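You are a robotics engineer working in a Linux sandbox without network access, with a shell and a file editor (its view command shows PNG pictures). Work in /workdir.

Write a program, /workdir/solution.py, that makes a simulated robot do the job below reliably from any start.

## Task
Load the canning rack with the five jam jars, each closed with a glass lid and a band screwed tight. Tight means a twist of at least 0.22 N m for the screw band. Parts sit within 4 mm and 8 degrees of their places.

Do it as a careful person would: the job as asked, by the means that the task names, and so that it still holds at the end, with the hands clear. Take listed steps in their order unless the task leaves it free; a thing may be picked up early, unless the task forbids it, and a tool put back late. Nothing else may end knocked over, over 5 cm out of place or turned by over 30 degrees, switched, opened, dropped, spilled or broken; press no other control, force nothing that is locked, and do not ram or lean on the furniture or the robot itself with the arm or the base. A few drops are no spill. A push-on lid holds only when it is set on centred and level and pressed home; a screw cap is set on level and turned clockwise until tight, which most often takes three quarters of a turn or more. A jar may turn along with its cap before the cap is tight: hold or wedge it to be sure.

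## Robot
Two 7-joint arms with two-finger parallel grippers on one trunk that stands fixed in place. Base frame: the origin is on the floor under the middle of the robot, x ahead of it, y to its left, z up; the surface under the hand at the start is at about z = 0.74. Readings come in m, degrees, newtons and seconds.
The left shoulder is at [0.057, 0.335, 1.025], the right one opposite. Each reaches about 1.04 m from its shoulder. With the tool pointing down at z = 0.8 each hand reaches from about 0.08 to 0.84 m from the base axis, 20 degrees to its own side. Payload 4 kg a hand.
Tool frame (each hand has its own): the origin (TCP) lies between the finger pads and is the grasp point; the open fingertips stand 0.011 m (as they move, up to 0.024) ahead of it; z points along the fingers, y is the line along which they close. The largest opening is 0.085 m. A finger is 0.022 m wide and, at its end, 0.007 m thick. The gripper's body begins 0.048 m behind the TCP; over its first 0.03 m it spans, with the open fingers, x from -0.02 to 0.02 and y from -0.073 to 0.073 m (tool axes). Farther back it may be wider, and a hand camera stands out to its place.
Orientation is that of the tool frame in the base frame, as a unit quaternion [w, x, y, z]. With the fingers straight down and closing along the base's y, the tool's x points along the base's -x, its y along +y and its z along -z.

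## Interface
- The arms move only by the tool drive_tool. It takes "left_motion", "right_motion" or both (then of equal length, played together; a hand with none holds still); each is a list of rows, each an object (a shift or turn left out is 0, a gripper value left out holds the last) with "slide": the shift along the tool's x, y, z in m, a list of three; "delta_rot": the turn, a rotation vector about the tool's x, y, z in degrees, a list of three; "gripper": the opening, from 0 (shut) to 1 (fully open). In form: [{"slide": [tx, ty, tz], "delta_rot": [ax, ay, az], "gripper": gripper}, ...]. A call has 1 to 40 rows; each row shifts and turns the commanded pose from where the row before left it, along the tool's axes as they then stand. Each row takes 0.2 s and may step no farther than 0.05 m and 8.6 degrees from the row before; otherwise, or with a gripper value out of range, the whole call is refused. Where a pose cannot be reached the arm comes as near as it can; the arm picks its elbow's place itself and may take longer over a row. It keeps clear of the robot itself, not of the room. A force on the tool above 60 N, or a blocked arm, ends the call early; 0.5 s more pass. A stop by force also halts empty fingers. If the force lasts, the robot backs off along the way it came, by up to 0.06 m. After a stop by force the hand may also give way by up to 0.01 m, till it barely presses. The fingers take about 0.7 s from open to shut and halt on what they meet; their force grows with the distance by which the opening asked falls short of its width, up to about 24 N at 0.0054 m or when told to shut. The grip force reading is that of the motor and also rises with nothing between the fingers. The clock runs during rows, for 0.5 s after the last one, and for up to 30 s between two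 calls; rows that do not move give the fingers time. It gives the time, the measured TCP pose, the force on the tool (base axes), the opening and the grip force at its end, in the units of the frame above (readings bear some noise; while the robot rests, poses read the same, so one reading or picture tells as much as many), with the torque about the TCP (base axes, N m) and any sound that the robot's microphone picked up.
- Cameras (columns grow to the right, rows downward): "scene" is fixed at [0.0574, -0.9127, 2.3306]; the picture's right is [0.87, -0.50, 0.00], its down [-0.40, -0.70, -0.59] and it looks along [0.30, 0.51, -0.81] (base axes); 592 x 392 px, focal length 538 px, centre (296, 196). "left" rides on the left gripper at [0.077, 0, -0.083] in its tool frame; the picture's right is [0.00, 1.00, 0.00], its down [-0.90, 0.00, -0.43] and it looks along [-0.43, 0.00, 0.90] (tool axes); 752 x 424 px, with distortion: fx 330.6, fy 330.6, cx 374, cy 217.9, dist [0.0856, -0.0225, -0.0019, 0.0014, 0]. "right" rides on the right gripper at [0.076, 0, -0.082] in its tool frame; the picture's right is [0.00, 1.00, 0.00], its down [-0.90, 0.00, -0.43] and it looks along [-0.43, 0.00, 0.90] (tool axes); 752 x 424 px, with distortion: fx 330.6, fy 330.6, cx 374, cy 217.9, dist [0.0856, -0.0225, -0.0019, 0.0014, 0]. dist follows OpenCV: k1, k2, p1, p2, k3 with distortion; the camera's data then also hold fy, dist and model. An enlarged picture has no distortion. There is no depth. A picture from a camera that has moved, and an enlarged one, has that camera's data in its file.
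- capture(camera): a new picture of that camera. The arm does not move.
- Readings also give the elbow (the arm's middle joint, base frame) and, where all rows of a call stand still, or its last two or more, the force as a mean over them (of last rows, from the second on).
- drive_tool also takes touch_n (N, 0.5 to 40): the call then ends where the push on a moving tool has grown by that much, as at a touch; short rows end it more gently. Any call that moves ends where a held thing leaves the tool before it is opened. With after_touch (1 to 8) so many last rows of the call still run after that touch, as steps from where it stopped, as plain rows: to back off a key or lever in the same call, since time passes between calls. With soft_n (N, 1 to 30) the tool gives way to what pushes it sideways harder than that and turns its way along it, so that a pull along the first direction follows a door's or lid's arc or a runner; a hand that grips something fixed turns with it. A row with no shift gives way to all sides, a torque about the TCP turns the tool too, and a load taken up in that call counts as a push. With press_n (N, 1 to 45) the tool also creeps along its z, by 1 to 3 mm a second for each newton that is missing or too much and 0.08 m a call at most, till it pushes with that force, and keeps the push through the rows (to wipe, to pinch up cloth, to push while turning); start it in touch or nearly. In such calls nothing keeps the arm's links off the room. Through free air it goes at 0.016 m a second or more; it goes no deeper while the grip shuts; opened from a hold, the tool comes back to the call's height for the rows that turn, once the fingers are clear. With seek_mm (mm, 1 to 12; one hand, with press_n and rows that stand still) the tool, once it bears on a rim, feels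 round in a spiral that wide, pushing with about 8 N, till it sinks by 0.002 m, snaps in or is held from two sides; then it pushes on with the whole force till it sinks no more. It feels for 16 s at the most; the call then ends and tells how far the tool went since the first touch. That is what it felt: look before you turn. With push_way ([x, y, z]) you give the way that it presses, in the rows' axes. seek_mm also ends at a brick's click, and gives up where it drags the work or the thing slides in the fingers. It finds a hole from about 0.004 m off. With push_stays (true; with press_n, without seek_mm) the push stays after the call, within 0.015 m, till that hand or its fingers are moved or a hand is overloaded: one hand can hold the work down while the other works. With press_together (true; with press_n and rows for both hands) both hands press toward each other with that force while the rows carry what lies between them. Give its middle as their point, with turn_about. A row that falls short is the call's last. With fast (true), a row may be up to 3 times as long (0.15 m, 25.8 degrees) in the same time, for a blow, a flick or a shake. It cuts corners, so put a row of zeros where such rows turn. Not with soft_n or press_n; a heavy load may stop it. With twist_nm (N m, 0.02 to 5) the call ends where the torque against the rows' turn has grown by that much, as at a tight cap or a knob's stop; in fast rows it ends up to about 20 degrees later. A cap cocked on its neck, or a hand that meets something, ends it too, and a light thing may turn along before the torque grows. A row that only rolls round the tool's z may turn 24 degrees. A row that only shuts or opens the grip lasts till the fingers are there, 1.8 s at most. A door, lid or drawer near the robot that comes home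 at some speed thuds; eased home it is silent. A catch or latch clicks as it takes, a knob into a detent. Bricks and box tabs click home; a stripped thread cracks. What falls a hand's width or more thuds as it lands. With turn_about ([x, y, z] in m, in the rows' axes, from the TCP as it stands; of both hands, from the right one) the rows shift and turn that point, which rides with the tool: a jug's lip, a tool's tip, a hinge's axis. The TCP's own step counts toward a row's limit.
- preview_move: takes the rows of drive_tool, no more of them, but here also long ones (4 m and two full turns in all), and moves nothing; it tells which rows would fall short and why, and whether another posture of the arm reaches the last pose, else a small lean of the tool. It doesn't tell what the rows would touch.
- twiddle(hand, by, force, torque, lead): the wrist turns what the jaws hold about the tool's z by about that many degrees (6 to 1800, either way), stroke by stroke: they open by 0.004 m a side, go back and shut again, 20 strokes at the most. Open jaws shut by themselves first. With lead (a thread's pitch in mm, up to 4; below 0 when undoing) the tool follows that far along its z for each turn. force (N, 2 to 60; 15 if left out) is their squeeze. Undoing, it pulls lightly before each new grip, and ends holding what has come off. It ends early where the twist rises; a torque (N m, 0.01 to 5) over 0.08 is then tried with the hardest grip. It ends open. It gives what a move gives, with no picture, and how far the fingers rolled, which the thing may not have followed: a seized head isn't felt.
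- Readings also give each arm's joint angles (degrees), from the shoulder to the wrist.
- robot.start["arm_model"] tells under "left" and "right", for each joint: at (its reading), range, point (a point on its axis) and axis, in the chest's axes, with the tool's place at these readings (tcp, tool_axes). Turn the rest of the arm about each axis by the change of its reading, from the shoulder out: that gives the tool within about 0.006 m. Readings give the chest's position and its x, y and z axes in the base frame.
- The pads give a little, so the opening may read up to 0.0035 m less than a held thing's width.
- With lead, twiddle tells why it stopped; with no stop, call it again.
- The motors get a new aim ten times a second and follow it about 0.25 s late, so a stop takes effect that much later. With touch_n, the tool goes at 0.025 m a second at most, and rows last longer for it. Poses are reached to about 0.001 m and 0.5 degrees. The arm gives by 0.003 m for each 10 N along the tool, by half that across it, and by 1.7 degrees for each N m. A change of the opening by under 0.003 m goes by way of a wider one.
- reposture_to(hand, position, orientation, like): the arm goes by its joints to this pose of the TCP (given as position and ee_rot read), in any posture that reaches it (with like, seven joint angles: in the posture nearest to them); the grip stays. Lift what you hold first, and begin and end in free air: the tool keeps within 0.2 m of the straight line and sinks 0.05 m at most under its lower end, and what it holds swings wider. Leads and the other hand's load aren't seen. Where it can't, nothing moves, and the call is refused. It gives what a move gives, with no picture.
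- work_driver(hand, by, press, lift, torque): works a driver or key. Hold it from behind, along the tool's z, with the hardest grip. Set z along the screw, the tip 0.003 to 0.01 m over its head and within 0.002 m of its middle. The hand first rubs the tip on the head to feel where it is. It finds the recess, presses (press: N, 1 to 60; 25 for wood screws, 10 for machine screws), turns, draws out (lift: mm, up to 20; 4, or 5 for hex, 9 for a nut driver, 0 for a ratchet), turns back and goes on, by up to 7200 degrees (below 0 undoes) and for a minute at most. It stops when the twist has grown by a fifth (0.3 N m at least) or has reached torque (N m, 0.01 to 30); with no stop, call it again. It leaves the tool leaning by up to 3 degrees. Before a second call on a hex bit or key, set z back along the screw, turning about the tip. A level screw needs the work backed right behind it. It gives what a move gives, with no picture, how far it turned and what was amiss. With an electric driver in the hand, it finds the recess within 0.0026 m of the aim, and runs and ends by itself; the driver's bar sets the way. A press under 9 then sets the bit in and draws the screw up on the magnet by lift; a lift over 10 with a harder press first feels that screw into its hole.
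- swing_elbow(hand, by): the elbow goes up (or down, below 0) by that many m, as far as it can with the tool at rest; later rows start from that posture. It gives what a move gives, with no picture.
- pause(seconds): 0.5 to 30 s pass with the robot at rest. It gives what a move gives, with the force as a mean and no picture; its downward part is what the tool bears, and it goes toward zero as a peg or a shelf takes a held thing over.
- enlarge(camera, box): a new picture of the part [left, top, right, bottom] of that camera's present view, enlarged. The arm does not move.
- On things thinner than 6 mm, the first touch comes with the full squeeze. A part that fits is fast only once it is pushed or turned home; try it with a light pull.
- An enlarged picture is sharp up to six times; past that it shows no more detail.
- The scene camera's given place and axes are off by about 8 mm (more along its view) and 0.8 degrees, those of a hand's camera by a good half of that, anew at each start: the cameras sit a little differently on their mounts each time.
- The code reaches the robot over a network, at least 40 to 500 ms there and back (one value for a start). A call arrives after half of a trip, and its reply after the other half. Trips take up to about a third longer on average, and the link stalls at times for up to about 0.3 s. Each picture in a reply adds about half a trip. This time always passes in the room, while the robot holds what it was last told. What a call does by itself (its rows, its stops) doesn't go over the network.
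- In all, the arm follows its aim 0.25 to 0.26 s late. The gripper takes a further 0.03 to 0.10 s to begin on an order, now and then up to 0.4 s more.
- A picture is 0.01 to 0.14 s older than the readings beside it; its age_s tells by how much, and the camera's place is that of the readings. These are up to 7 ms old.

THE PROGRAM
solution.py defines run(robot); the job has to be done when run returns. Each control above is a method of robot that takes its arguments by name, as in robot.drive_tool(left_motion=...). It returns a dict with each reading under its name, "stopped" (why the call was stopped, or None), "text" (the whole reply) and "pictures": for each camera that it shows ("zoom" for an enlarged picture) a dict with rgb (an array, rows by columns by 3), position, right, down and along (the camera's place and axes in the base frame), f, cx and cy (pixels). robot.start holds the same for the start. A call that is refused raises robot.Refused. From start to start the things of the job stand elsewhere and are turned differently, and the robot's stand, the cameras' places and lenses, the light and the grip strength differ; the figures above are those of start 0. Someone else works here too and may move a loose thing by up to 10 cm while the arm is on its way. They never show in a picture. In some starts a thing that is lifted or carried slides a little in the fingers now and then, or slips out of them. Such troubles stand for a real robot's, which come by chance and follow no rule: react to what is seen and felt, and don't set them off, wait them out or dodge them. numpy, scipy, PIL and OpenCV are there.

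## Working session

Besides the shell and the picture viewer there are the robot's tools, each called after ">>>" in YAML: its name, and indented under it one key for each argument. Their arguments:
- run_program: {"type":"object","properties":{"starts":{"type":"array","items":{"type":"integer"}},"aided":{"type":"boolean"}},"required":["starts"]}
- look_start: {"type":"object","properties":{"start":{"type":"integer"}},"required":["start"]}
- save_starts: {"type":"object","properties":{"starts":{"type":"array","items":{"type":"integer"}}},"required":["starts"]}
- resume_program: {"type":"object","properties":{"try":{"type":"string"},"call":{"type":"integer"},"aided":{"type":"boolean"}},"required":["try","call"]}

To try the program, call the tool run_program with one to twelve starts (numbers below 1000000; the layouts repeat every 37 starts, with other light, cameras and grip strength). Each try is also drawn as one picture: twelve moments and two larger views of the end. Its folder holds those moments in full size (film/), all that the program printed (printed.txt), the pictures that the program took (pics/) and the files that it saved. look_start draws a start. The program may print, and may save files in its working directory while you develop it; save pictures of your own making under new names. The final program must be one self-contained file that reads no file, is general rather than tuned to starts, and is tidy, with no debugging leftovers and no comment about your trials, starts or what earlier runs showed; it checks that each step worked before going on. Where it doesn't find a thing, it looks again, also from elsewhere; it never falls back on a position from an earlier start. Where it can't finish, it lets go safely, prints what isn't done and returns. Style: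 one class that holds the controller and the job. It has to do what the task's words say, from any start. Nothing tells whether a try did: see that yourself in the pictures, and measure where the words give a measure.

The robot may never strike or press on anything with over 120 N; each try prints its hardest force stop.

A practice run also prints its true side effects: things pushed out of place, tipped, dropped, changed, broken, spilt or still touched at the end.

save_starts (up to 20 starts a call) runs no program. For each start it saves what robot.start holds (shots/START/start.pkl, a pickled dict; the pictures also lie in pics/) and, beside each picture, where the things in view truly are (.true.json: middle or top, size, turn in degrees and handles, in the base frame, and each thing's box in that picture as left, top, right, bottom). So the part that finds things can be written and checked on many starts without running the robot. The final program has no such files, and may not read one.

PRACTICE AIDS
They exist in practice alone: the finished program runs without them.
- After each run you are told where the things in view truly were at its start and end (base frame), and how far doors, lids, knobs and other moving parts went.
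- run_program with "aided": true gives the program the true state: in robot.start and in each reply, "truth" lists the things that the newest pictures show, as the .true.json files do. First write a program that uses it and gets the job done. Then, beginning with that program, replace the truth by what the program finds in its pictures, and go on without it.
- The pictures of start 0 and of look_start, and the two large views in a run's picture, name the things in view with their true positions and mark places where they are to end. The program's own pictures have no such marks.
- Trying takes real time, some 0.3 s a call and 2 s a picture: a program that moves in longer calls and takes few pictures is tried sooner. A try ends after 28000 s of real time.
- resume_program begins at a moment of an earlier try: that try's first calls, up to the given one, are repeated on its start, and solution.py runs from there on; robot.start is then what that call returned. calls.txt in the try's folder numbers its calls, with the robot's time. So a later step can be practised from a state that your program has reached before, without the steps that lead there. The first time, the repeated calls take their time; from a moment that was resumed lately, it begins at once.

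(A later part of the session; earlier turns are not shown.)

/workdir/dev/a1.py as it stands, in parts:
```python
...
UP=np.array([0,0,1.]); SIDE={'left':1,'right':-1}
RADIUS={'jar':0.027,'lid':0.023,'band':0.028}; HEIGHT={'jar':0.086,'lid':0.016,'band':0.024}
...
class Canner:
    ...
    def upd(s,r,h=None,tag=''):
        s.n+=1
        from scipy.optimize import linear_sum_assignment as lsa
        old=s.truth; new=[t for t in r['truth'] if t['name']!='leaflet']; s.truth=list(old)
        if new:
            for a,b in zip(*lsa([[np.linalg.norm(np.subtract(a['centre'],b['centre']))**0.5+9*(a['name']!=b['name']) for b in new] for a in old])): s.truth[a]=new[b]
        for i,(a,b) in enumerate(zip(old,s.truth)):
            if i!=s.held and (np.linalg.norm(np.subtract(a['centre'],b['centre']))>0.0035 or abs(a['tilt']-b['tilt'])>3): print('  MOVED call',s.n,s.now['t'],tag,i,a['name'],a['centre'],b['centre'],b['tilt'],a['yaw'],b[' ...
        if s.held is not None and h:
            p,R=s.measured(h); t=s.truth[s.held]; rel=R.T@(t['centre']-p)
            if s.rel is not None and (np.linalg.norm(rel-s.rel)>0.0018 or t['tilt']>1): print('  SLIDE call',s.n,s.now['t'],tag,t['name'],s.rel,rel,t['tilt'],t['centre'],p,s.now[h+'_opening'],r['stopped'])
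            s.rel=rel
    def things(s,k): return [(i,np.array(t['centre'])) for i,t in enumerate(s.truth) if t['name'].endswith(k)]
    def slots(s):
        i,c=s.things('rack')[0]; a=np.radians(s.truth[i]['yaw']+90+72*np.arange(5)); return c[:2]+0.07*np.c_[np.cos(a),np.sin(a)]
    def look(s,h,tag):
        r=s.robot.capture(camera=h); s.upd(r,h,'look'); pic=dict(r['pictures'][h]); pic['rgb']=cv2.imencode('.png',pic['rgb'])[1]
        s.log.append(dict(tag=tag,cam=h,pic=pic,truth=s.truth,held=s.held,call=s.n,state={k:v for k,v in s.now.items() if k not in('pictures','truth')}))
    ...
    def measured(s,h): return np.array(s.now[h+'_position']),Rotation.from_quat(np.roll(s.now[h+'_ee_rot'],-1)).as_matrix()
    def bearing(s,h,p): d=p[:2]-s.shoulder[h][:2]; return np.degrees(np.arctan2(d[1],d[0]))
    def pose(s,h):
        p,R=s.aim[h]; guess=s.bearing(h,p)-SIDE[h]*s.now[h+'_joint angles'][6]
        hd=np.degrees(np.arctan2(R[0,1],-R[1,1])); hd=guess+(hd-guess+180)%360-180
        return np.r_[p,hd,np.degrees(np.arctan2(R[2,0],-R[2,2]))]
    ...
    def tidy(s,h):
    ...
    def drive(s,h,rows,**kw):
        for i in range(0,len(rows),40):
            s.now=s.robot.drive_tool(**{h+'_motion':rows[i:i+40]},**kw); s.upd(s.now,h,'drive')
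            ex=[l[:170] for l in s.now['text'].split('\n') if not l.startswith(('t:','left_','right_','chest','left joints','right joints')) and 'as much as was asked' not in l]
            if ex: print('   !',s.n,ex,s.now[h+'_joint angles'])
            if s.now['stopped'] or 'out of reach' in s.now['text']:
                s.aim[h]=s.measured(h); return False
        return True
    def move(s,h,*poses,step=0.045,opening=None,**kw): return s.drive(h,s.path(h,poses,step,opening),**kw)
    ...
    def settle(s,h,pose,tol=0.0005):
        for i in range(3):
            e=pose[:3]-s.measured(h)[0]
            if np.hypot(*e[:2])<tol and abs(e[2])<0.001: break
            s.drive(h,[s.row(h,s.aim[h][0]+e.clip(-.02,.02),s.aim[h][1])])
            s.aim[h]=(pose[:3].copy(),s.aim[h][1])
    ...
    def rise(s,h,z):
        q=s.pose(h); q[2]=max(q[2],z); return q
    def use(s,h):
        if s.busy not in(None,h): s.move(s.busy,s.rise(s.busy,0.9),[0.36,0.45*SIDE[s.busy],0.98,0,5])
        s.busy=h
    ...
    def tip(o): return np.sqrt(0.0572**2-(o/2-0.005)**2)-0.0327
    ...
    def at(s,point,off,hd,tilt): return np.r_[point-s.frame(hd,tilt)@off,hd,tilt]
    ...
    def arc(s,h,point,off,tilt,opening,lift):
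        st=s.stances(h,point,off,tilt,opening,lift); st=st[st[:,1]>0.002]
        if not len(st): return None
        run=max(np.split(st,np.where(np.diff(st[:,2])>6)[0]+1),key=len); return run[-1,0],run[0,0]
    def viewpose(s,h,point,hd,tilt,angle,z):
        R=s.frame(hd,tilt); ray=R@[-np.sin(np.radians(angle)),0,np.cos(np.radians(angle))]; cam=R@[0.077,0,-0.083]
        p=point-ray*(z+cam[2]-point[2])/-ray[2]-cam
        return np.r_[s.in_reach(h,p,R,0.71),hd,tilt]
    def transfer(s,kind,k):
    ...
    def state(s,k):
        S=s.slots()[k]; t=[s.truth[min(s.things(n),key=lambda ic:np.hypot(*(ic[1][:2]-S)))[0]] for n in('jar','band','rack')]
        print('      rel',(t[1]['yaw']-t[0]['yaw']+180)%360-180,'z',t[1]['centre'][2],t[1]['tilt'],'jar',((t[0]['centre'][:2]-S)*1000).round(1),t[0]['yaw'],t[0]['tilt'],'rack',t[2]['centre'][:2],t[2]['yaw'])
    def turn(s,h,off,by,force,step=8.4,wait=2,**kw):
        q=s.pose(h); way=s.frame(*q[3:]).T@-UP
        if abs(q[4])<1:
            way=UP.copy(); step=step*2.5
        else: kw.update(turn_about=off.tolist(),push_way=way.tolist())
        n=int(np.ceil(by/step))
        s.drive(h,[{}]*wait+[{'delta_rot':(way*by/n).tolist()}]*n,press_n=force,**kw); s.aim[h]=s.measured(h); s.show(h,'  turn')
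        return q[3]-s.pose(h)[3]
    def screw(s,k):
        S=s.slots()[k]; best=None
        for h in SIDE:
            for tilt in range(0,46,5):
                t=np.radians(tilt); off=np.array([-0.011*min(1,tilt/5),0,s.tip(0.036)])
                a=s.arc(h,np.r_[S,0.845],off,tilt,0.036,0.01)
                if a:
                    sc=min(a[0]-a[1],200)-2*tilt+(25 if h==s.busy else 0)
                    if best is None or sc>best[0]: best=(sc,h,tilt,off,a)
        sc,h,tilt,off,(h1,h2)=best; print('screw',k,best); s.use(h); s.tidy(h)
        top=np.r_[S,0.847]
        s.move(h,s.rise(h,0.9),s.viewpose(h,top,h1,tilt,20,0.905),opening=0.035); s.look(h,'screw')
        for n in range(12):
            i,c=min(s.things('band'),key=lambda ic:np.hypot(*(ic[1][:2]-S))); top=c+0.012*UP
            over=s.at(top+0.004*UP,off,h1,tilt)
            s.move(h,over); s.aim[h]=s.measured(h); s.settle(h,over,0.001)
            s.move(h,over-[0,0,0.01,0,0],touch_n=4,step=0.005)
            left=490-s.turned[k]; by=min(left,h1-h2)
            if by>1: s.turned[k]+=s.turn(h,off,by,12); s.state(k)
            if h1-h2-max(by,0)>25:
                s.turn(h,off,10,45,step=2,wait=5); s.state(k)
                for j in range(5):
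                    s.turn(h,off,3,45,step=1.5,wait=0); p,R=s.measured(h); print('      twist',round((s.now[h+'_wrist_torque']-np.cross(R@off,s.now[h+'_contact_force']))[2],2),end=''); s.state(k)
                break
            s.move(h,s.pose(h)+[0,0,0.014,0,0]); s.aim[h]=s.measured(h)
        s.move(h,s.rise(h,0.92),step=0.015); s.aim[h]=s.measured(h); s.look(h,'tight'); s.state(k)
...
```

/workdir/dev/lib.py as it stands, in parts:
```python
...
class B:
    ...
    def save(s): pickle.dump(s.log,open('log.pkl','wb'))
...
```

View /workdir/start0/pics/000_scene.png

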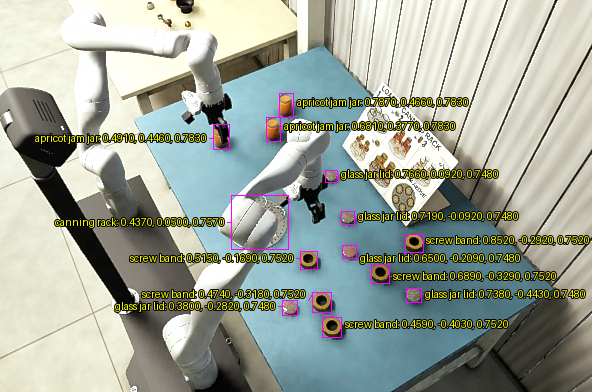

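```bash
cd /workdir && cut -c1-200 runs/011_start6/printed.txt | sed -n 150,230p | grep -v "stops so far: .'\] " ; echo ------; grep -n -A3 "SLIDE\|LOST\|MOVED" runs/011_start12/printed.txt | cut -c1-220 | head -60
```

```text
  turn 326 532.7 r [0.7453 0.0137 0.8678] [48. 22.] [-11.9, -5.8, 38.7] [-0.13, 0.42, 0.12] 0.0377 9.7
      twist 0.13      rel 146.0 z 0.832 3 jar [2. 3.] 100.0 3 rack [0.668, 0.005] -90.0
   ! 327 ['stops so far: 2', 'stopped in row 2 (right hand): the arm was blocked; the commanded pose is now the measured one'] [20.3, 58.1, -9.0, 49.9, 0.4, 50.7, 20.8]
  turn 327 534.4 r [0.7477 0.0147 0.8688] [44. 23.] [0.2, -0.6, 3.5] [-0.01, 0.13, -0.01] 0.0348 0.1
      twist -0.01      rel 145.0 z 0.832 3 jar [2. 2.] 99.0 3 rack [0.668, 0.006] -90.0
  MOVED call 328 535.1 drive 4 glass jar lid [0.742, 0.009, 0.833] [0.739, 0.006, 0.832] 0 119.0 118.0 [0.7477, 0.0144, 0.8684]
  MOVED call 328 535.1 drive 11 screw band [0.741, 0.009, 0.832] [0.739, 0.006, 0.831] 0 -116.0 -117.0 [0.7477, 0.0144, 0.8684]
   ! 328 ['stops so far: 2', 'stopped in row 1 (right hand): the held thing left the tool; the commanded pose is now the measured one'] [20.2, 58.1, -9.1, 50.0, 0.4, 50.5, 20.8]
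  turn 328 535.1 r [0.7477 0.0144 0.8684] [44. 23.] [-0.8, -0.7, 0.7] [0.02, 0.02, 0.01] 0.0348 0.3
      twist 0.01      rel 145.0 z 0.831 0 jar [1. 0.] 98.0 0 rack [0.668, 0.006] -90.0
      rel 145.0 z 0.831 0 jar [1. 0.] 98.0 0 rack [0.668, 0.006] -90.0
screw 2 (225, 'right', 0, array([-0.   ,  0.   ,  0.023]), (np.float64(174.57979513026416), np.float64(-105.42020486973584)))
  turn 336 551.0 r [0.612  0.0471 0.8657] [-36.   0.] [-0.5, -0.9, 12.8] [-0.08, 0.09, 0.0] 0.0352 1.1
      rel -8.0 z 0.831 0 jar [0.6 0.9] -118.0 0 rack [0.668, 0.006] -90.0
  turn 337 553.1 r [0.6136 0.0463 0.8648] [-45.   0.] [-7.2, -7.6, 44.8] [-0.52, 0.53, 0.28] 0.038 10.7
      rel -12.0 z 0.831 0 jar [0.6 0.9] -118.0 0 rack [0.668, 0.006] -90.0
  turn 338 553.9 r [0.6145 0.0463 0.8645] [-48.   0.] [-5.1, -7.3, 44.5] [-0.45, 0.51, 0.31] 0.038 10.7
      twist 0.31      rel -12.0 z 0.831 0 jar [0.6 0.9] -119.0 0 rack [0.668, 0.006] -90.0
  turn 339 554.7 r [0.6145 0.0459 0.8644] [-51.   0.] [-5.2, -7.9, 43.9] [-0.43, 0.53, 0.35] 0.0383 11.0
      twist 0.35      rel -12.0 z 0.831 0 jar [0.6 0.9] -120.0 0 rack [0.668, 0.006] -90.0
  turn 340 555.6 r [0.6145 0.0457 0.8647] [-54.   0.] [-6.2, -9.6, 45.2] [-0.44, 0.55, 0.31] 0.0383 11.3
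      twist 0.31      rel -11.0 z 0.831 0 jar [0.6 1.9] -122.0 0 rack [0.668, 0.006] -90.0
  turn 341 556.4 r [0.6143 0.0453 0.8647] [-57.  -0.] [-6.3, -9.6, 45.5] [-0.44, 0.51, 0.3] 0.0383 11.4
      twist 0.3      rel -12.0 z 0.831 0 jar [0.6 1.9] -124.0 0 rack [0.668, 0.006] -90.0
  turn 342 557.2 r [0.6145 0.0455 0.8647] [-60.  -0.] [-5.8, -9.2, 45.1] [-0.44, 0.61, 0.37] 0.0383 11.4
      twist 0.37      rel -12.0 z 0.831 0 jar [0.6 1.9] -127.0 0 rack [0.668, 0.006] -90.0
   ! 343 ['stops so far: 2', 'stopped in row 4 (right hand): the held thing left the tool; the commanded pose is now the measured one'] [41.0, 59.3, 21.5, 42.7, -19.0, 80.6, -87.1]
      rel -12.0 z 0.831 0 jar [-0.4  1.9] -127.0 0 rack [0.668, 0.006] -90.0
screw 1 (200, 'left', 0, array([-0.   ,  0.   ,  0.023]), (np.float64(117.47050509149615), np.float64(-162.52949490850386)))
  MOVED call 351 579.3 drive 14 screw band [0.692, 0.073, 0.836] [0.692, 0.073, 0.832] 0 -39.0 43.0 [0.6914, 0.0719, 0.8668]
  turn 351 579.3 l [0.6914 0.0719 0.8668] [-162.   -0.] [-2.8, -0.8, 12.1] [0.15, 0.12, 0.03] 0.035 0.8
      rel 16.0 z 0.832 0 jar [2.4 0.4] 27.0 0 rack [0.668, 0.006] -90.0
  turn 355 593.3 l [0.6922 0.0716 0.8658] [-3.  0.] [-2.5, 0.4, 12.1] [0.02, 0.13, 0.0] 0.0354 0.7
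      rel -72.0 z 0.831 0 jar [2.4 0.4] -2.0 0 rack [0.668, 0.006] -90.0
  turn 356 595.3 l [0.6935 0.0698 0.865 ] [-13.   1.] [-12.4, 4.5, 50.1] [0.06, 0.62, 0.11] 0.038 10.9
      rel -75.0 z 0.831 0 jar [ 2.4 -0.6] -6.0 0 rack [0.668, 0.006] -90.0
  turn 357 596.3 l [0.6943 0.0691 0.8645] [-16.   1.] [-11.0, 2.6, 46.6] [0.03, 0.43, 0.03] 0.038 10.4
      twist 0.03      rel -75.0 z 0.831 0 jar [ 2.4 -0.6] -7.0 0 rack [0.668, 0.006] -90.0
  turn 358 597.1 l [0.6946 0.0686 0.8643] [-19.   1.] [-10.9, 2.4, 44.1] [-0.06, 0.37, 0.28] 0.0385 11.2
      twist 0.28      rel -75.0 z 0.831 0 jar [ 1.4 -0.6] -8.0 0 rack [0.669, 0.006] -90.0
  turn 359 598.1 l [0.6946 0.0683 0.8641] [-22.   1.] [-10.9, 1.0, 44.4] [-0.02, 0.42, 0.3] 0.0385 11.7
      twist 0.3      rel -75.0 z 0.831 0 jar [ 1.4 -0.6] -10.0 0 rack [0.669, 0.006] -90.0
  turn 360 599.2 l [0.695  0.0687 0.864 ] [-24.   1.] [-9.1, 1.7, 45.4] [-0.07, 0.44, 0.23] 0.0385 12.2
      twist 0.23      rel -76.0 z 0.831 0 jar [ 1.4 -0.6] -12.0 0 rack [0.669, 0.006] -90.0
  turn 361 600.2 l [0.6951 0.0682 0.8638] [-28.   1.] [-10.8, 0.9, 45.5] [-0.12, 0.4, 0.26] 0.0391 12.8
      twist 0.26      rel -76.0 z 0.831 0 jar [1.4 0.4] -14.0 0 rack [0.669, 0.006] -90.0
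  MOVED call 362 601.8 drive 2 glass jar lid [0.693, 0.072, 0.832] [0.69, 0.074, 0.832] 0 -121.0 -122.0 [0.6924, 0.0739, 0.8712]
   ! 362 ['stops so far: 2', 'stopped in row 4 (left hand): the held thing left the tool; the commanded pose is now the measured one'] [21.6, 61.9, -1.6, 35.9, 1.5, 82.2, 5.3]
      rel -76.0 z 0.831 0 jar [-0.6  1.4] -15.0 0 rack [0.669, 0.006] -90.0
========================================================================================================================================================================================================
------
9:  MOVED call 53 108.6 drive 5 apricot jam jar [0.8, 0.1, 0.788] [0.679, 0.031, 0.9] 0 59.0 76.0 [0.6787, 0.0307, 0.9192]
10:  SLIDE call 53 108.6 drive apricot jam jar [-0.0028  0.0002  0.0194] [ 0.1303 -0.355   0.0426] 0 [0.739, 0.406, 0.902] [0.6787 0.0307 0.9192] 0.0544 None
11:  SLIDE call 54 108.6 look apricot jam jar [ 0.1303 -0.355   0.0426] [ 0.1082 -0.0422  0.1525] 0 [0.8, 0.1, 0.788] [0.6787 0.0307 0.9192] 0.0544 None
12:  MOVED call 55 111.1 drive 5 apricot jam jar [0.678, 0.03, 0.899] [0.617, -0.025, 0.935] 0 75.0 75.0 [0.6164, -0.0253, 0.9544]
13:  SLIDE call 55 111.1 drive apricot jam jar [ 0.1082 -0.0422  0.1525] [ 0.1734 -0.0845  0.1997] 0 [0.8, 0.1, 0.788] [ 0.6164 -0.0253  0.9544] 0.0544 None
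14:  MOVED call 56 113.9 drive 5 apricot jam jar [0.617, -0.025, 0.935] [0.617, -0.025, 0.894] 0 75.0 75.0 [0.6161, -0.0255, 0.914]
15:  SLIDE call 56 113.9 drive apricot jam jar [ 0.1734 -0.0845  0.1997] [ 0.1807 -0.0848  0.16  ] 0 [0.8, 0.1, 0.788] [ 0.6161 -0.0255  0.914 ] 0.0544 None
16- put 56 113.9 l [ 0.6161 -0.0255  0.914 ] [12. 10.] [0.1, -0.5, -3.1] [0.0, -0.03, -0.01] 0.0544 23.2
17-    dz -5.4 [0.0617 0.0566 0.043 ] 0
18:  MOVED call 57 115.2 drive 5 apricot jam jar [0.617, -0.025, 0.894] [0.612, 0.027, 0.768] 91 75.0 4.0 [0.6162, -0.0255, 0.9141]
19-   ! 57 ['heard: thud'] [38.9, 49.4, 7.0, 55.3, 2.2, 68.8, -47.0]
20-    end [0.0617 0.0566 0.043 ] 0
21-jar 0 9 [0.579 0.445 0.74 ] 13.0 left [10. 12. 12.]
22:  MOVED call 60 120.3 drive 9 apricot jam jar [0.579, 0.445, 0.783] [0.535, 0.457, 0.783] 0 -114.0 -116.0 [0.5792, 0.4439, 0.8765]
23:  MOVED call 61 120.3 look 9 apricot jam jar [0.535, 0.457, 0.783] [0.527, 0.459, 0.783] 0 -116.0 -116.0 [0.5792, 0.4439, 0.8765]
24-jar 0 9 [0.527 0.459 0.74 ] 13.0 left [10. 15. 12.]
25- grip 65 129.1 l [0.5272 0.4586 0.8015] [15. 10.] [0.07, -0.14, 0.11] [0.0, 0.01, 0.02] 0.0542 23.8
26:  SLIDE call 67 132.2 drive apricot jam jar [-0.0033 -0.0004  0.0182] [-0.0356  0.0776  0.1497] 90 [0.538, 0.383, 0.767] [0.5267 0.4601 0.9207] 0.0 stopped in row 4 (left hand): the held thing left the tool; the comma
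27-   ! 67 ['stopped in row 4 (left hand): the held thing left the tool; the commanded pose is now the measured one'] [-13.2, 24.4, 3.6, 101.0, -2.3, 44.6, 2.8]
28:  SLIDE call 68 132.2 look apricot jam jar [-0.0356  0.0776  0.1497] [-0.0356  0.0776  0.1497] 90 [0.538, 0.383, 0.767] [0.5267 0.4601 0.9207] 0.0 None
29: LOST 68 132.2 l [0.5267 0.4601 0.9207] [15. 10.] [-0.6, -0.8, 0.1] [0.01, 0.01, 0.03] 0.0 19.7
30-{'name': 'apricot jam jar', 'centre': [0.538, 0.383, 0.767], 'size': [0.054, 0.054, 0.086], 'yaw': -171.0, 'tilt': 90, 'foot_top_z': [0.732, 0.803]}
31-jar 0 7 [0.531 0.125 0.74 ] 13.0 left [ 10. -24.  12.]
32- grip 75 145.3 l [0.5309 0.125  0.8016] [-24.  10.] [0.07, -0.14, 0.27] [0.01, 0.02, 0.0] 0.0539 23.7
--
38:  MOVED call 92 175.4 drive 1 apricot jam jar [0.8, 0.1, 0.788] [0.729, 0.198, 0.899] 0 59.0 -113.0 [0.7285, 0.1985, 0.9171]
39:  SLIDE call 92 175.4 drive apricot jam jar [-0.0006  0.0005  0.0175] [-0.2344  0.0681 -0.0039] 0 [0.495, 0.268, 0.901] [0.7285 0.1985 0.9171] 0.0538 None
40:  SLIDE call 93 175.4 look apricot jam jar [-0.2344  0.0681 -0.0039] [0.1018 0.0433 0.1387] 0 [0.8, 0.1, 0.788] [0.7285 0.1985 0.9171] 0.0538 None
41:  MOVED call 94 177.9 drive 1 apricot jam jar [0.729, 0.198, 0.9] [0.694, 0.27, 0.935] 0 -113.0 -113.0 [0.6936, 0.2704, 0.9527]
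42:  SLIDE call 94 177.9 drive apricot jam jar [0.1018 0.0433 0.1387] [0.1667 0.0846 0.1804] 0 [0.8, 0.1, 0.788] [0.6936 0.2704 0.9527] 0.0538 None
43:  SLIDE call 96 180.1 drive apricot jam jar [0.1661 0.0861 0.1811] [0.1677 0.0869 0.1803] 0 [0.8, 0.1, 0.788] [0.6935 0.2723 0.9528] 0.0538 None
44:  MOVED call 98 183.8 drive 1 apricot jam jar [0.694, 0.27, 0.936] [0.694, 0.27, 0.897] 0 -113.0 -113.0 [0.6934, 0.2708, 0.9143]
45:  SLIDE call 98 183.8 drive apricot jam jar [0.1666 0.0858 0.1806] [0.17   0.0858 0.1422] 0 [0.8, 0.1, 0.788] [0.6934 0.2708 0.9143] 0.0538 None
46- put 98 183.8 l [0.6934 0.2708 0.9143] [-33.   5.] [0.1, 0.0, -1.9] [-0.02, 0.05, 0.02] 0.0538 24.0
47-    dz -3.0 [ 0.034  -0.0736  0.043 ] 0
48:  MOVED call 99 185.0 drive 1 apricot jam jar [0.694, 0.27, 0.897] [0.695, 0.27, 0.783] 0 -113.0 -109.0 [0.6938, 0.2709, 0.9141]
49-   ! 99 ['heard: thud'] [-0.3, 48.2, -9.7, 58.0, 5.0, 69.9, 25.7]
50-    end [ 0.034  -0.0736  0.043 ] 0
51-jar 2 1 [0.695 0.27  0.74 ] 8.0 left [  5.  -6. -33.]
--
63:  SLIDE call 140 248.5 drive glass jar lid [-0.0036 -0.      0.0197] [-0.0371  0.0122  0.1332] 0 [0.595, -0.197, 0.748] [ 0.5962 -0.1804  0.8858] 0.0 stopped in row 4 (left hand): the held thing left the tool; the com
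64-   ! 140 ['stopped in row 4 (left hand): the held thing left the tool; the commanded pose is now the measured one'] [40.6, 53.5, -6.6, 55.4, 6.3, 51.5, -2.8]
65: LOST 141 248.5 l [ 0.5962 -0.1804  0.8858] [-44.  20.] [0.6, 0.0, -0.2] [0.0, 0.02, 0.01] 0.0 19.6
66-{'name': 'glass jar lid', 'centre': [0.595, -0.197, 0.748], 'size': [0.046, 0.046, 0.016], 'yaw': -107.0, 'tilt': 0, 'foot_top_z': [0.74, 0.756]}
67-lid 1 8 [0.489 0.019 0.74 ] 26.0 left [ 20. -81. -13.]
68- grip 148 260.9 l [0.4887 0.0234 0.7679] [-81.  20.] [-0.04, 0.05, -0.14] [-0.01, -0.02, -0.01] 0.046 23.6
--
97:  SLIDE call 225 394.1 drive screw band [-0.0023 -0.0007  0.014 ] [-0.0025  0.0004  0.014 ] 2 [0.739, 0.045, 0.847] [0.7378 0.0428 0.861 ] 0.0556 stopped in row 4 (right hand): the force on the tool changed by as much
98- put 225 394.1 r [0.7378 0.0428 0.861 ] [69. 20.] [-0.8, 0.8, -1.2] [-0.04, 0.0, -0.02] 0.0556 23.2
99-    dz 9.8 [0.    0.001 0.022] 2
100-      rel 97.0 z 0.847 2 jar [-0.3  0.6] 52.0 0 rack [0.731, 0.113] -174.0
--
122:  MOVED call 255 463.0 drive 2 glass jar lid [0.743, 0.042, 0.833] [0.739, 0.044, 0.832] 0 -67.0 -68.0 [0.7525, 0.0308, 0.8493]
123:  MOVED call 255 463.0 drive 14 screw band [0.743, 0.042, 0.832] [0.74, 0.044, 0.831] 0 33.0 33.0 [0.7525, 0.0308, 0.8493]
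124-   ! 255 ['stops so far: 1'] [15.3, 56.5, -15.2, 59.1, 12.7, 42.4, 3.6]
125-  turn 255 463.0 l [0.7525 0.0308 0.8493] [-32.  24.] [2.2, -4.7, 19.9] [0.17, 0.1, 0.02] 0.0685 6.5
126-      twist 0.02      rel -11.0 z 0.831 0 jar [-0.3  0.6] 44.0 0 rack [0.732, 0.113] -174.0
--
228:  MOVED call 313 584.4 drive 1 apricot jam jar [0.772, 0.174, 0.79] [0.768, 0.174, 0.788] 0 -168.0 -169.0 [0.7833, 0.1685, 0.8811]
229:  MOVED call 313 584.4 drive 4 glass jar lid [0.776, 0.174, 0.834] [0.767, 0.174, 0.832] 0 58.0 58.0 [0.7833, 0.1685, 0.8811]
```

```bash
cd /workdir && python3 - <<'E'
import pickle,json,glob,numpy as np
for s in range(37):
    T={}
    for f in glob.glob(f'shots/{s}/pics/000_*.true.json'):
        d=json.load(open(f)); d=d if isinstance(d,list) else d.get('things',d)
        for t in d:
            if 'rack' in t['name']: T=t
    c=np.array(T['centre'][:2]); a=np.radians(T['yaw']+90+72*np.arange(5)); S=c+0.07*np.c_[np.cos(a),np.sin(a)]
    dl=np.linalg.norm(S-[0.057,0.335],axis=1); dr=np.linalg.norm(S-[0.057,-0.335],axis=1)
    print(s,c,np.sort(np.minimum(dl,dr)).round(3), np.sort(np.maximum(dl,dr)).round(3)[-1])
E
```

```text
0 [0.437 0.05 ] [0.407 0.443 0.474 0.497 0.54 ] 0.609
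1 [ 0.437 -0.062] [0.403 0.428 0.476 0.51  0.536] 0.614
2 [ 0.679 -0.036] [0.622 0.657 0.663 0.738 0.74 ] 0.794
3 [0.611 0.125] [0.525 0.558 0.592 0.64  0.658] 0.78
4 [0.61 0.05] [0.553 0.594 0.615 0.657 0.685] 0.732
5 [0.532 0.144] [0.443 0.484 0.506 0.564 0.575] 0.74
6 [0.666 0.004] [0.624 0.628 0.684 0.687 0.755] 0.759
7 [0.704 0.017] [0.651 0.668 0.711 0.731 0.783] 0.8
8 [0.636 0.069] [0.568 0.611 0.628 0.69  0.699] 0.767
9 [0.682 0.03 ] [0.625 0.657 0.676 0.726 0.753] 0.79
10 [0.599 0.166] [0.501 0.532 0.569 0.614 0.634] 0.798
11 [0.637 0.075] [0.571 0.594 0.643 0.676 0.703] 0.773
12 [0.731 0.113] [0.65  0.659 0.727 0.741 0.779] 0.873
13 [0.61  0.028] [0.563 0.592 0.623 0.647 0.695] 0.721
14 [0.641 0.096] [0.564 0.596 0.631 0.677 0.697] 0.784
15 [0.615 0.151] [0.532 0.533 0.613 0.613 0.658] 0.808
16 [0.62  0.137] [0.53  0.559 0.6   0.641 0.664] 0.804
17 [ 0.675 -0.019] [0.625 0.643 0.688 0.7   0.758] 0.773
18 [0.646 0.145] [0.562 0.566 0.641 0.647 0.689] 0.827
19 [ 0.669 -0.013] [0.622 0.635 0.681 0.696 0.753] 0.767
20 [0.608 0.036] [0.557 0.594 0.617 0.65  0.689] 0.724
21 [0.705 0.149] [0.606 0.64  0.673 0.721 0.74 ] 0.87
22 [0.514 0.082] [0.452 0.504 0.506 0.58  0.581] 0.678
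23 [ 0.6   -0.083] [0.532 0.562 0.6   0.644 0.665] 0.747
24 [0.61 0.15] [0.517 0.545 0.587 0.627 0.65 ] 0.797
25 [0.66 0.  ] [0.62  0.62  0.68  0.68  0.752] 0.752
26 [0.657 0.107] [0.574 0.609 0.64  0.69  0.707] 0.804
27 [0.684 0.144] [0.599 0.601 0.679 0.681 0.725] 0.856
28 [ 0.57  -0.052] [0.522 0.542 0.596 0.605 0.654] 0.709
29 [0.61 0.05] [0.553 0.594 0.615 0.657 0.685] 0.732
30 [0.672 0.155] [0.574 0.604 0.643 0.686 0.707] 0.856
31 [0.6   0.032] [0.559 0.577 0.619 0.634 0.691] 0.722
32 [0.66 0.1 ] [0.58  0.612 0.647 0.694 0.713] 0.801
33 [0.693 0.138] [0.606 0.616 0.684 0.697 0.735] 0.857
34 [ 0.61 -0.05] [0.553 0.594 0.615 0.657 0.685] 0.732
35 [0.607 0.125] [0.522 0.551 0.592 0.633 0.655] 0.778
36 [0.644 0.065] [0.577 0.618 0.638 0.698 0.709] 0.771
```

```bash
cd /workdir && ls runs/011_start12 && cat > dev/dump.py <<'E'
import sys,pickle,cv2,numpy as np
from PIL import Image,ImageDraw
out,cols,sc,*items=sys.argv[1:]; cols=int(cols); sc=float(sc); ims=[]; cache={}
for it in items:
    run,idx=it.split(':')
    if run not in cache: cache[run]=pickle.load(open(f'runs/{run}/log.pkl','rb'))
    L=cache[run]
    if idx=='?': print([(i,l['tag']) for i,l in enumerate(L)]); continue
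    for i in idx.split(','):
        l=L[int(i)]; im=Image.fromarray(cv2.imdecode(l['pic']['rgb'],1)); im=im.resize((int(im.width*sc),int(im.height*sc)),Image.LANCZOS); ImageDraw.Draw(im).text((3,3),f"{run} {i} {l['tag']}",fill=(255,255,0)); ims.append(im)
if ims:
    w=max(i.width for i in ims); h=max(i.height for i in ims); W=Image.new('RGB',(w*cols,h*((len(ims)+cols-1)//cols)))
    for k,i in enumerate(ims): W.paste(i,(w*(k%cols),h*(k//cols)))
    W.save(out)
E
python3 dev/dump.py tmp/a.png 2 1 '011_start6:?' 011_start6:0,1,2,3,4,5
```

```text
calls.txt
film
film.png
log.pkl
pics
printed.txt
solution.py
[(0, 'survey'), (1, 'survey'), (2, 'survey'), (3, 'survey'), (4, 'calib'), (5, 'calib'), (6, 'calib'), (7, 'calib'), (8, 'calib'), (9, 'calib'), (10, 'calib'), (11, 'calib'), (12, 'pick jar'), (13, 'grasp jar'), (14, 'place jar'), (15, 'after jar'), (16, 'pick jar'), (17, 'grasp jar'), (18, 'place jar'), (19, 'after jar'), (20, 'pick jar'), (21, 'grasp jar'), (22, 'place jar'), (23, 'after jar'), (24, 'pick jar'), (25, 'grasp jar'), (26, 'place jar'), (27, 'after jar'), (28, 'pick jar'), (29, 'grasp jar'), (30, 'place jar'), (31, 'after jar'), (32, 'pick lid'), (33, 'grasp lid'), (34, 'place lid'), (35, 'after lid'), (36, 'pick lid'), (37, 'grasp lid'), (38, 'place lid'), (39, 'after lid'), (40, 'pick lid'), (41, 'grasp lid'), (42, 'place lid'), (43, 'after lid'), (44, 'pick lid'), (45, 'grasp lid'), (46, 'place lid'), (47, 'after lid'), (48, 'pick lid'), (49, 'grasp lid'), (50, 'place lid'), (51, 'after lid'), (52, 'pick band'), (53, 'grasp band'), (54, 'place band'), (55, 'after band'), (56, 'pick band'), (57, 'grasp band'), (58, 'place band'), (59, 'after band'), (60, 'pick band'), (61, 'grasp band'), (62, 'place band'), (63, 'after band'), (64, 'pick band'), (65,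 'grasp band'), (66, 'place band'), (67, 'after band'), (68, 'pick band'), (69, 'grasp band'), (70, 'place band'), (71, 'after band'), (72, 'screw'), (73, 'tight'), (74, 'screw'), (75, 'tight'), (76, 'screw'), (77, 'tight'), (78, 'screw'), (79, 'tight'), (80, 'screw'), (81, 'tight')]
```

View /workdir/tmp/a.png

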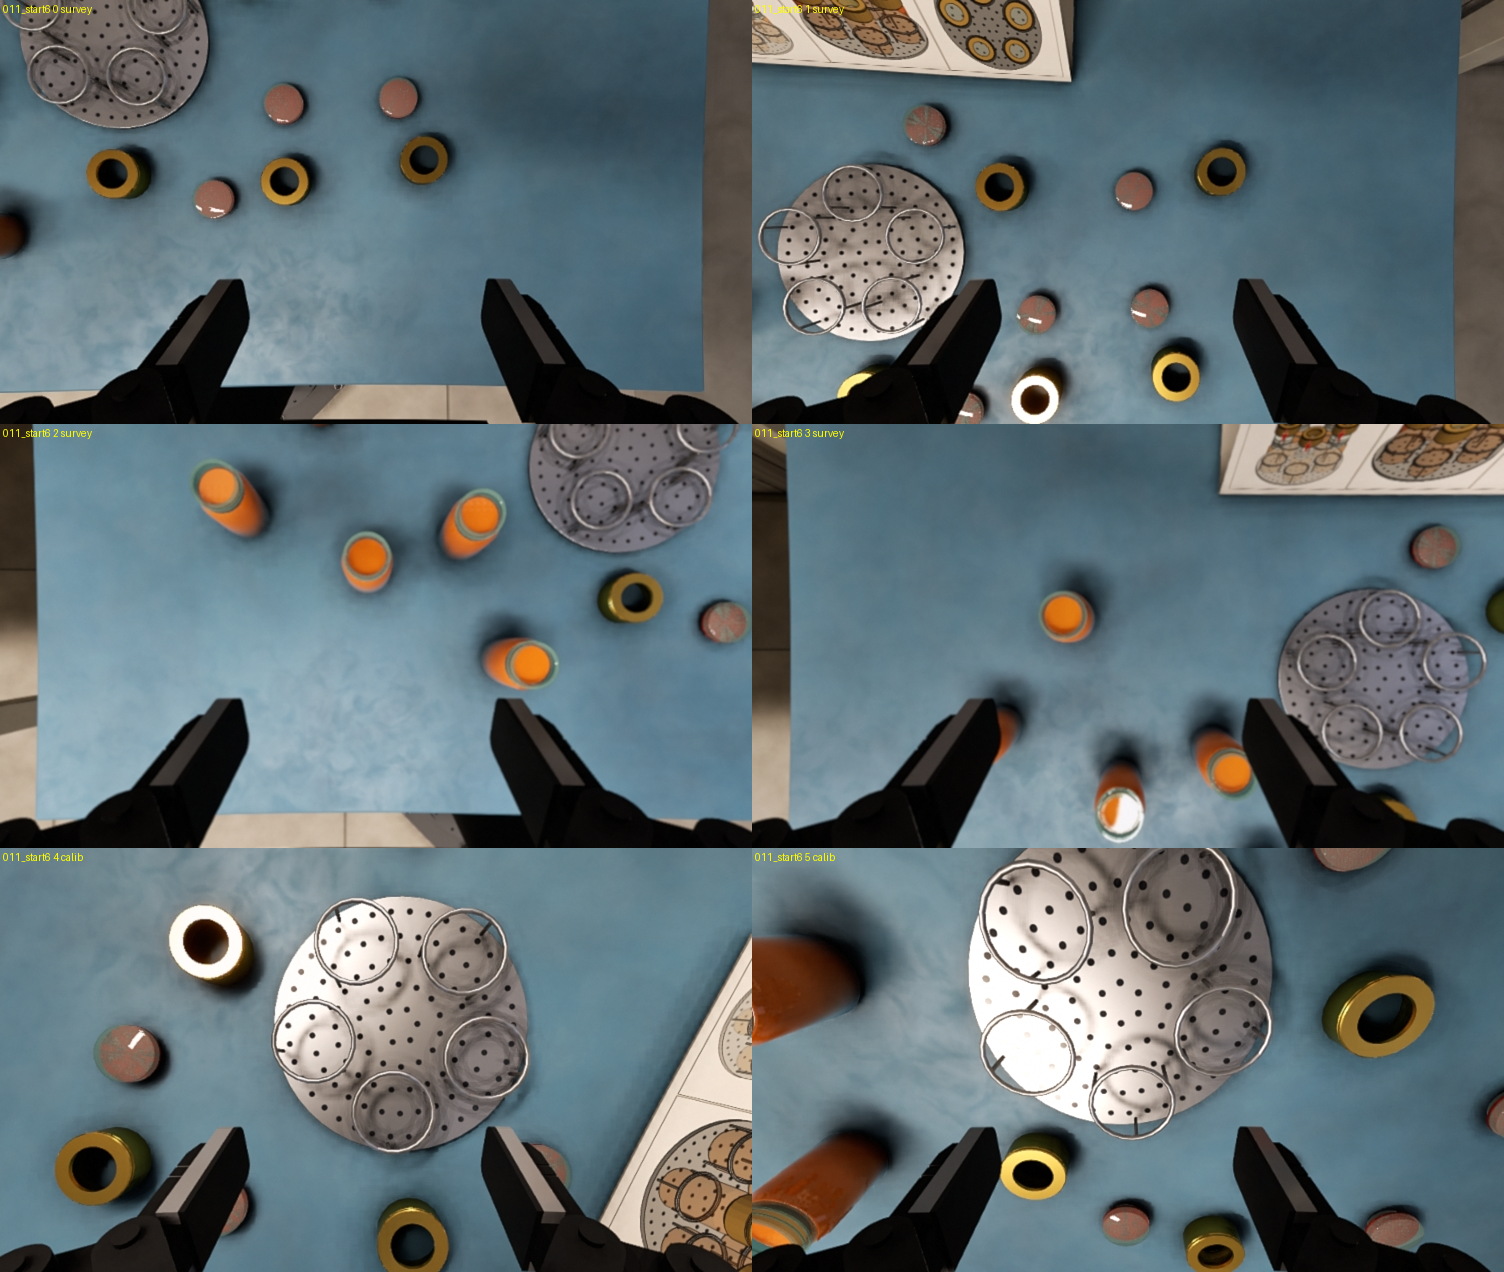

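```bash
cd /workdir && python3 dev/dump.py tmp/a.png 3 0.85 011_start23:16,17,18,36,37,38,56,57,58,19,39,59
```

```text
(no output)
```

View /workdir/tmp/a.png

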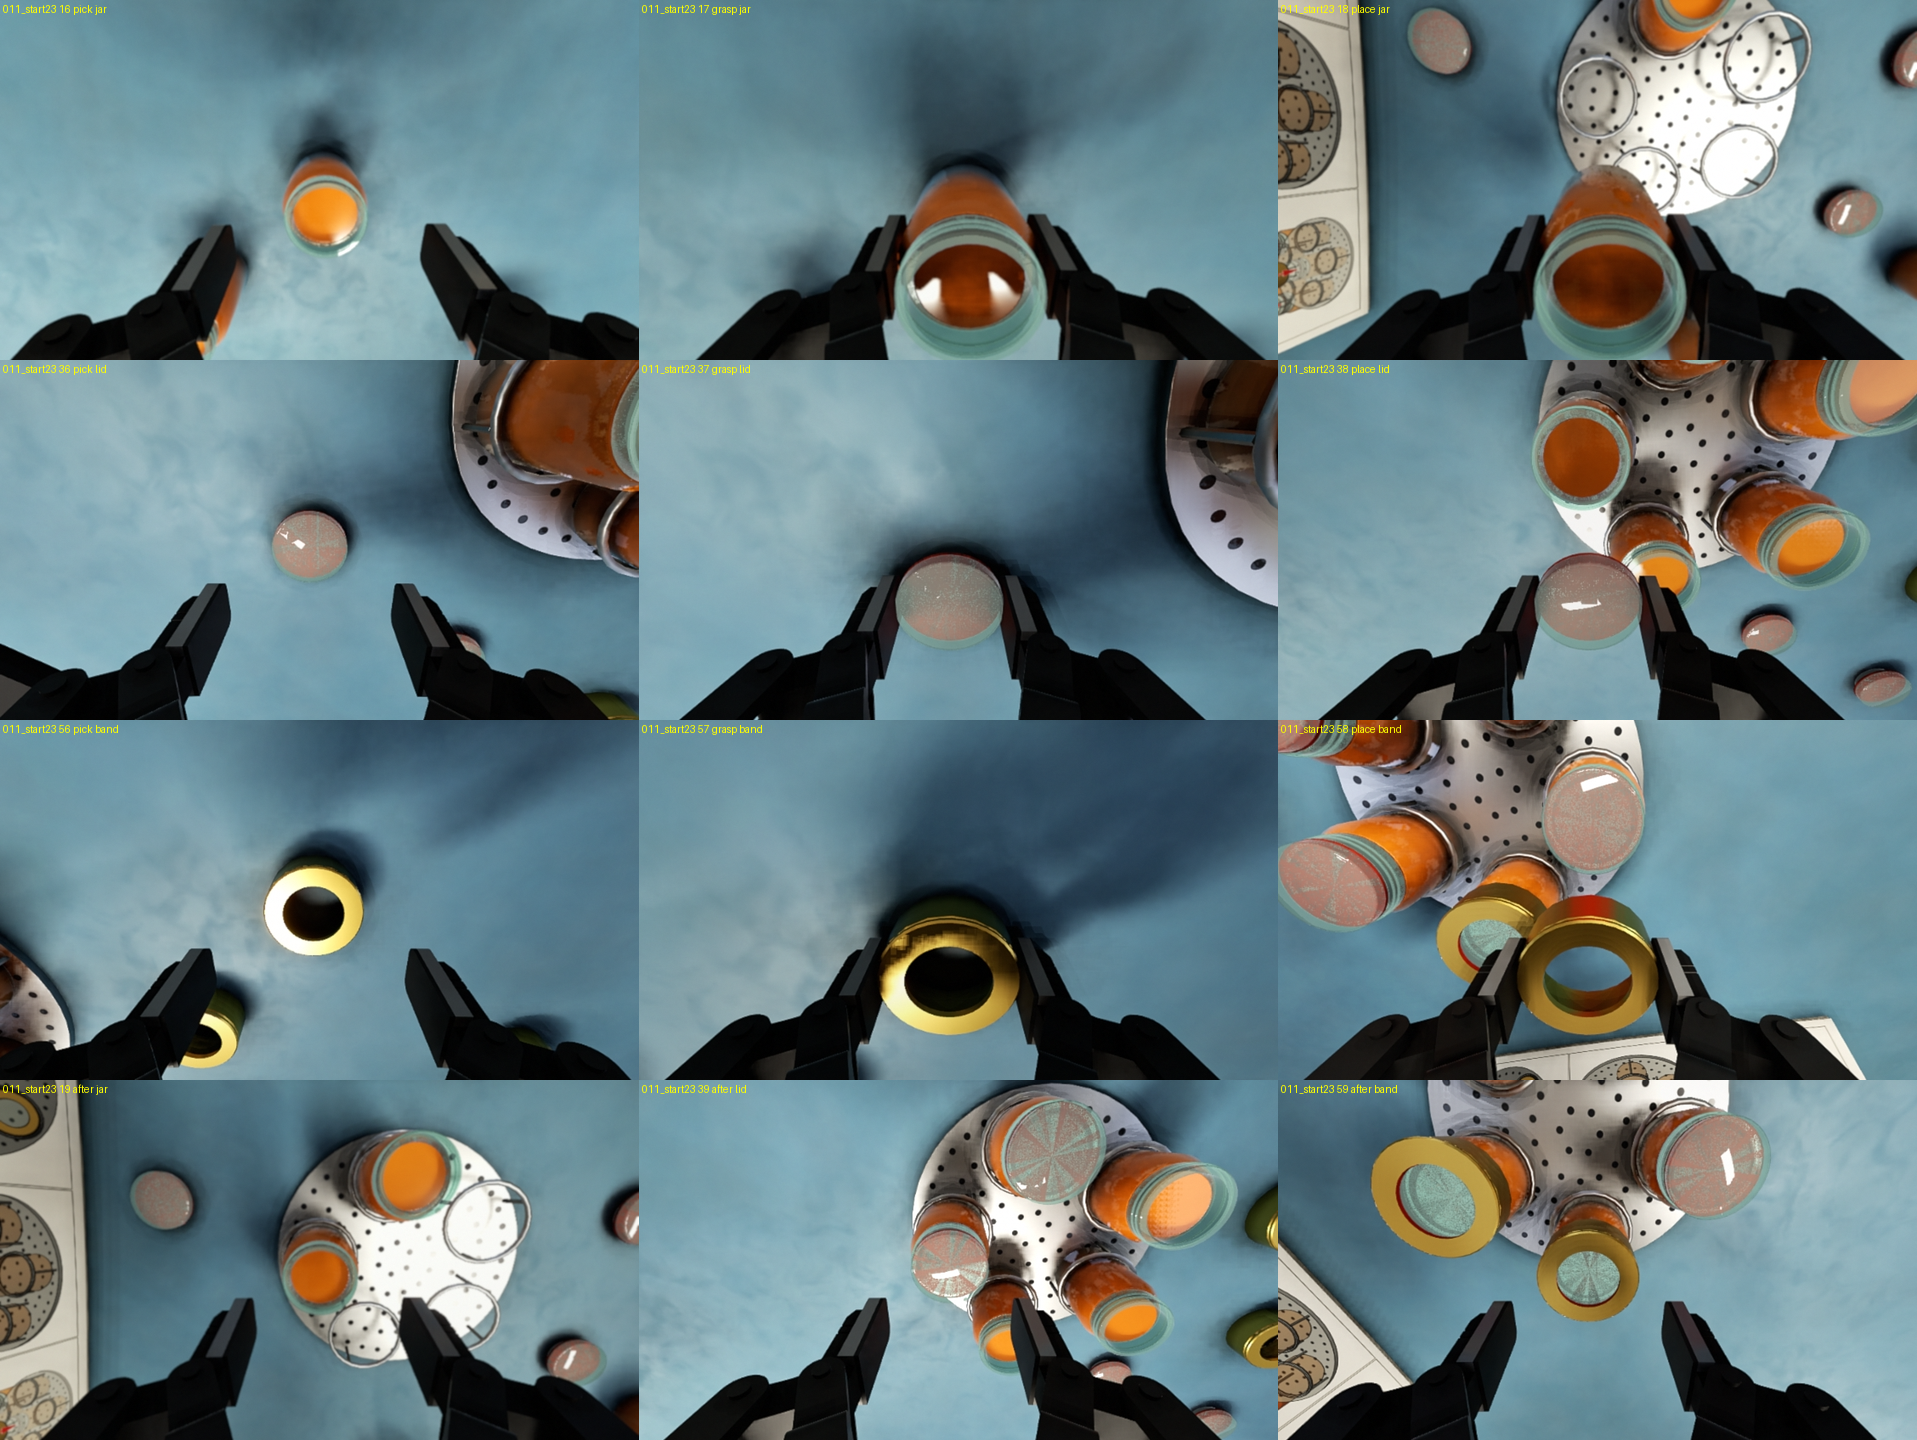

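```bash
cd /workdir && python3 - <<'E'
s=open('dev/a1.py').read()
s=s[:s.index('    def screw(s,k):')]
s=s.replace("np.linalg.norm(np.subtract(a['centre'],b['centre']))**0.5+9*(a['name']!=b['name']) for b in new] for a in old]","np.linalg.norm(np.subtract(a['centre'],b['centre']))**0.5*(0.01 if k==s.held else 1)+(0.1 if k==s.held else 0)+9*(a['name']!=b['name']) for b in new] for k,a in enumerate(old)]")
s=s.replace("'left joints','right joints'","'left joints','right joints','stops so'")
s=s.replace("""        r=s.robot.capture(camera=h); s.upd""","""        if tag[:5] in('grasp','after'): return
        r=s.robot.capture(camera=h); s.upd""")
s+='''
    def rep(s,h,k,off,top,tag):
        p,R=s.measured(h); F=np.array(s.now.get(h+'_mean force',s.now[h+'_contact_force'])); T=s.now[h+'_wrist_torque']-np.cross(R@off,F)
        print(tag,'err',((p+R@off-top)*1000).round(1),'F',F.round(1),'T',T.round(2),'tilt %.1f roll %.1f'%(np.degrees(np.arctan2(R[2,0],-R[2,2])),np.degrees(R[2,1])),s.now[h+'_opening'],end=''); s.state(k)
        return p+R@off-top,F
    def screw(s,k):
        S=s.slots()[k]; h=min(SIDE,key=lambda h:np.hypot(*(S-s.shoulder[h][:2]))); s.use(h)
        for tilt in range(0,46,1):
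            off=np.array([-0.011*min(1,tilt/3),0,s.tip(0.036)]); a=s.arc(h,np.r_[S,0.845],off,tilt,0.036,0.01)
            if a and a[0]-a[1]>=30: break
        low=tilt,off,a; tilt=max(20,tilt+8); off=np.array([-0.011,0,s.tip(0.036)]); h1,h2=s.arc(h,np.r_[S,0.845],off,tilt,0.036,0.01); print('screw',h,S,low,tilt,h1,h2)
        s.tidy(h); s.move(h,s.rise(h,0.9),s.viewpose(h,np.r_[S,0.847],h1,tilt,20,0.905),opening=0.035); s.look(h,'screw')
        def down(off,hd,tilt):
            i,c=min(s.things('band'),key=lambda ic:np.hypot(*(ic[1][:2]-S))); top=c+0.012*UP
            over=s.at(top+0.004*UP,off,hd,tilt)
            s.move(h,over+[0,0,0.005,0,0],over); s.aim[h]=s.measured(h); s.move(h,over); s.settle(h,over,0.001)
            s.move(h,over-[0,0,0.01,0,0],touch_n=4,step=0.005); return top
        def up():
            s.aim[h]=s.measured(h); q=s.pose(h)+[0,0,0.022,0,0]
            s.move(h,q) or s.move(h,q); print('  up err',((s.measured(h)[0]-q[:3])*1000).round(1)); s.aim[h]=s.measured(h)
        while s.turned[k]<488:
            down(off,h1,tilt); s.turned[k]+=s.turn(h,off,min(490-s.turned[k],h1-h2),12); s.state(k); up()
        tilt,off,(h1,h2)=low; b=np.radians(s.bearing(h,S)); out=np.array([np.cos(b),np.sin(b),0])
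        for mode in 'PQR':
            print('MODE',mode); s.tidy(h); top=down(off,h1,tilt); e,F=s.rep(h,k,off,top,'touch')
            for want,ang in((15,0),(30,0),(45,0),(48,0),(48,6),(48,6),(48,6),(48,6)):
                R=s.measured(h)[1]; way=R.T@-UP; d=np.r_[(-e*0.8+F*0.00015)[:2],0].clip(-.004,.004); kw={}
                if mode=='P': d=d-(want-F[2])*(0.00013*UP+0.00008*out)
                if mode=='Q': d=d-(min(want,45)-F[2])*0.00008*out; kw=dict(press_n=min(want,45),push_way=way.tolist())
                if mode=='R': w=-(UP+0.5*out)/np.hypot(1,0.5); kw=dict(press_n=min(want*-w[2],45),push_way=(R.T@w).tolist())
                ok=s.drive(h,[{'slide':(R.T@d/3).tolist(),'delta_rot':(way*ang/3).tolist()}]*3+[{}]*(mode!='P'),turn_about=off.tolist(),**kw)
                e,F=s.rep(h,k,off,top,'%d %d'%(want,ang))
                if not ok: break
            up()
        s.move(h,s.rise(h,0.92))
    def run(s):
        s.turned=[0]*5
        k=np.argmax(np.min([np.linalg.norm(s.slots()-s.shoulder[h][:2],axis=1) for h in SIDE],0))
        for kind in RADIUS:
            for i in range(3):
                if s.transfer(kind,k): s.level[k]+=1; break
        s.screw(k)
def run(robot):
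    c=Canner(robot)
    try: c.run()
    except Exception:
        import traceback; print(traceback.format_exc())
    pickle.dump(c.log,open('log.pkl','wb')); print('='*2500)
'''
open('dev/e7.py','w').write(s); open('solution.py','w').write(s)
E
python3 - <<'E'
import json,glob,numpy as np,pickle
z=set()
for f in glob.glob('/workdir/shots/*/pics/000_scene.true.json'):
    d=json.load(open(f)); d=d if isinstance(d,list) else d.get('things',d)
    z|={(t['name'],t['centre'][2]) for t in d}
print(z)
for s in (0,1,2,3,37,38): d=pickle.load(open(f'/workdir/shots/{s}/start.pkl','rb')); print(d['chest position'],d['chest axes'][0],d['left_position'],d['right_position'])
print(d['arm_model']['left'])
E
```

```text
{('glass jar lid', 0.748), ('apricot jam jar', 0.783), ('screw band', 0.752), ('canning rack', 0.757)}
[0.0001, -0.0, 1.0249] [1.0, 0.0004, 0.0] [0.4105, 0.2071, 1.0836] [0.521, -0.1543, 1.0298]
[-0.0001, 0.0001, 1.0247] [1.0, 0.0004, 0.0] [0.5325, 0.1084, 1.004] [0.4785, -0.2583, 1.0595]
[-0.0002, -0.0001, 1.0248] [1.0, 0.0004, 0.0] [0.4327, 0.1565, 1.0718] [0.5229, -0.3466, 1.02]
[0.0001, -0.0001, 1.0249] [1.0, 0.0, 0.0] [0.5073, 0.1947, 0.993] [0.5201, -0.2565, 1.0013]
[0.0003, -0.0, 1.025] [1.0, 0.0004, 0.0] [0.4823, 0.2502, 1.0246] [0.4297, -0.1637, 1.0631]
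[0.0001, -0.0, 1.0247] [1.0, 0.0004, 0.0] [0.5269, 0.1334, 0.9816] [0.492, -0.3479, 1.0436]
{'at': [3.08, 33.94, -34.16, 77.8, 19.04, 73.96, 142.06], 'range': [[-175.0, 175.0], [-126.0, 126.0], [-175.0, 175.0], [2.0, 145.0], [-175.0, 175.0], [-117.0, 117.0], [-175.0, 175.0]], 'point': [[0.06, 0.33, -0.1284], [0.0603, 0.3354, 0.0], [0.1779, 0.3354, 0.1745], [0.2919, 0.324, 0.3511], [0.4468, 0.1959, 0.2955], [0.527, 0.1332, 0.2662], [0.5269, 0.1331, 0.0988]], 'axis': [[0.0, 0.0, -1.0], [0.0537, 0.9986, 0.0], [0.5575, -0.03, 0.8297], [0.5096, 0.8013, -0.3134], [0.7584, -0.5903, -0.2762], [0.6142, 0.7891, 0.0001], [0.0001, 0.0, -1.0]], 'slides': [False, False, False, False, False, False, False], 'tcp': [0.5269, 0.1331, -0.0433], 'tool_axes': [[-1.0, -0.0007, -0.0001], [-0.0007, 1.0, 0.0], [0.0001, 0.0, -1.0]]}
```

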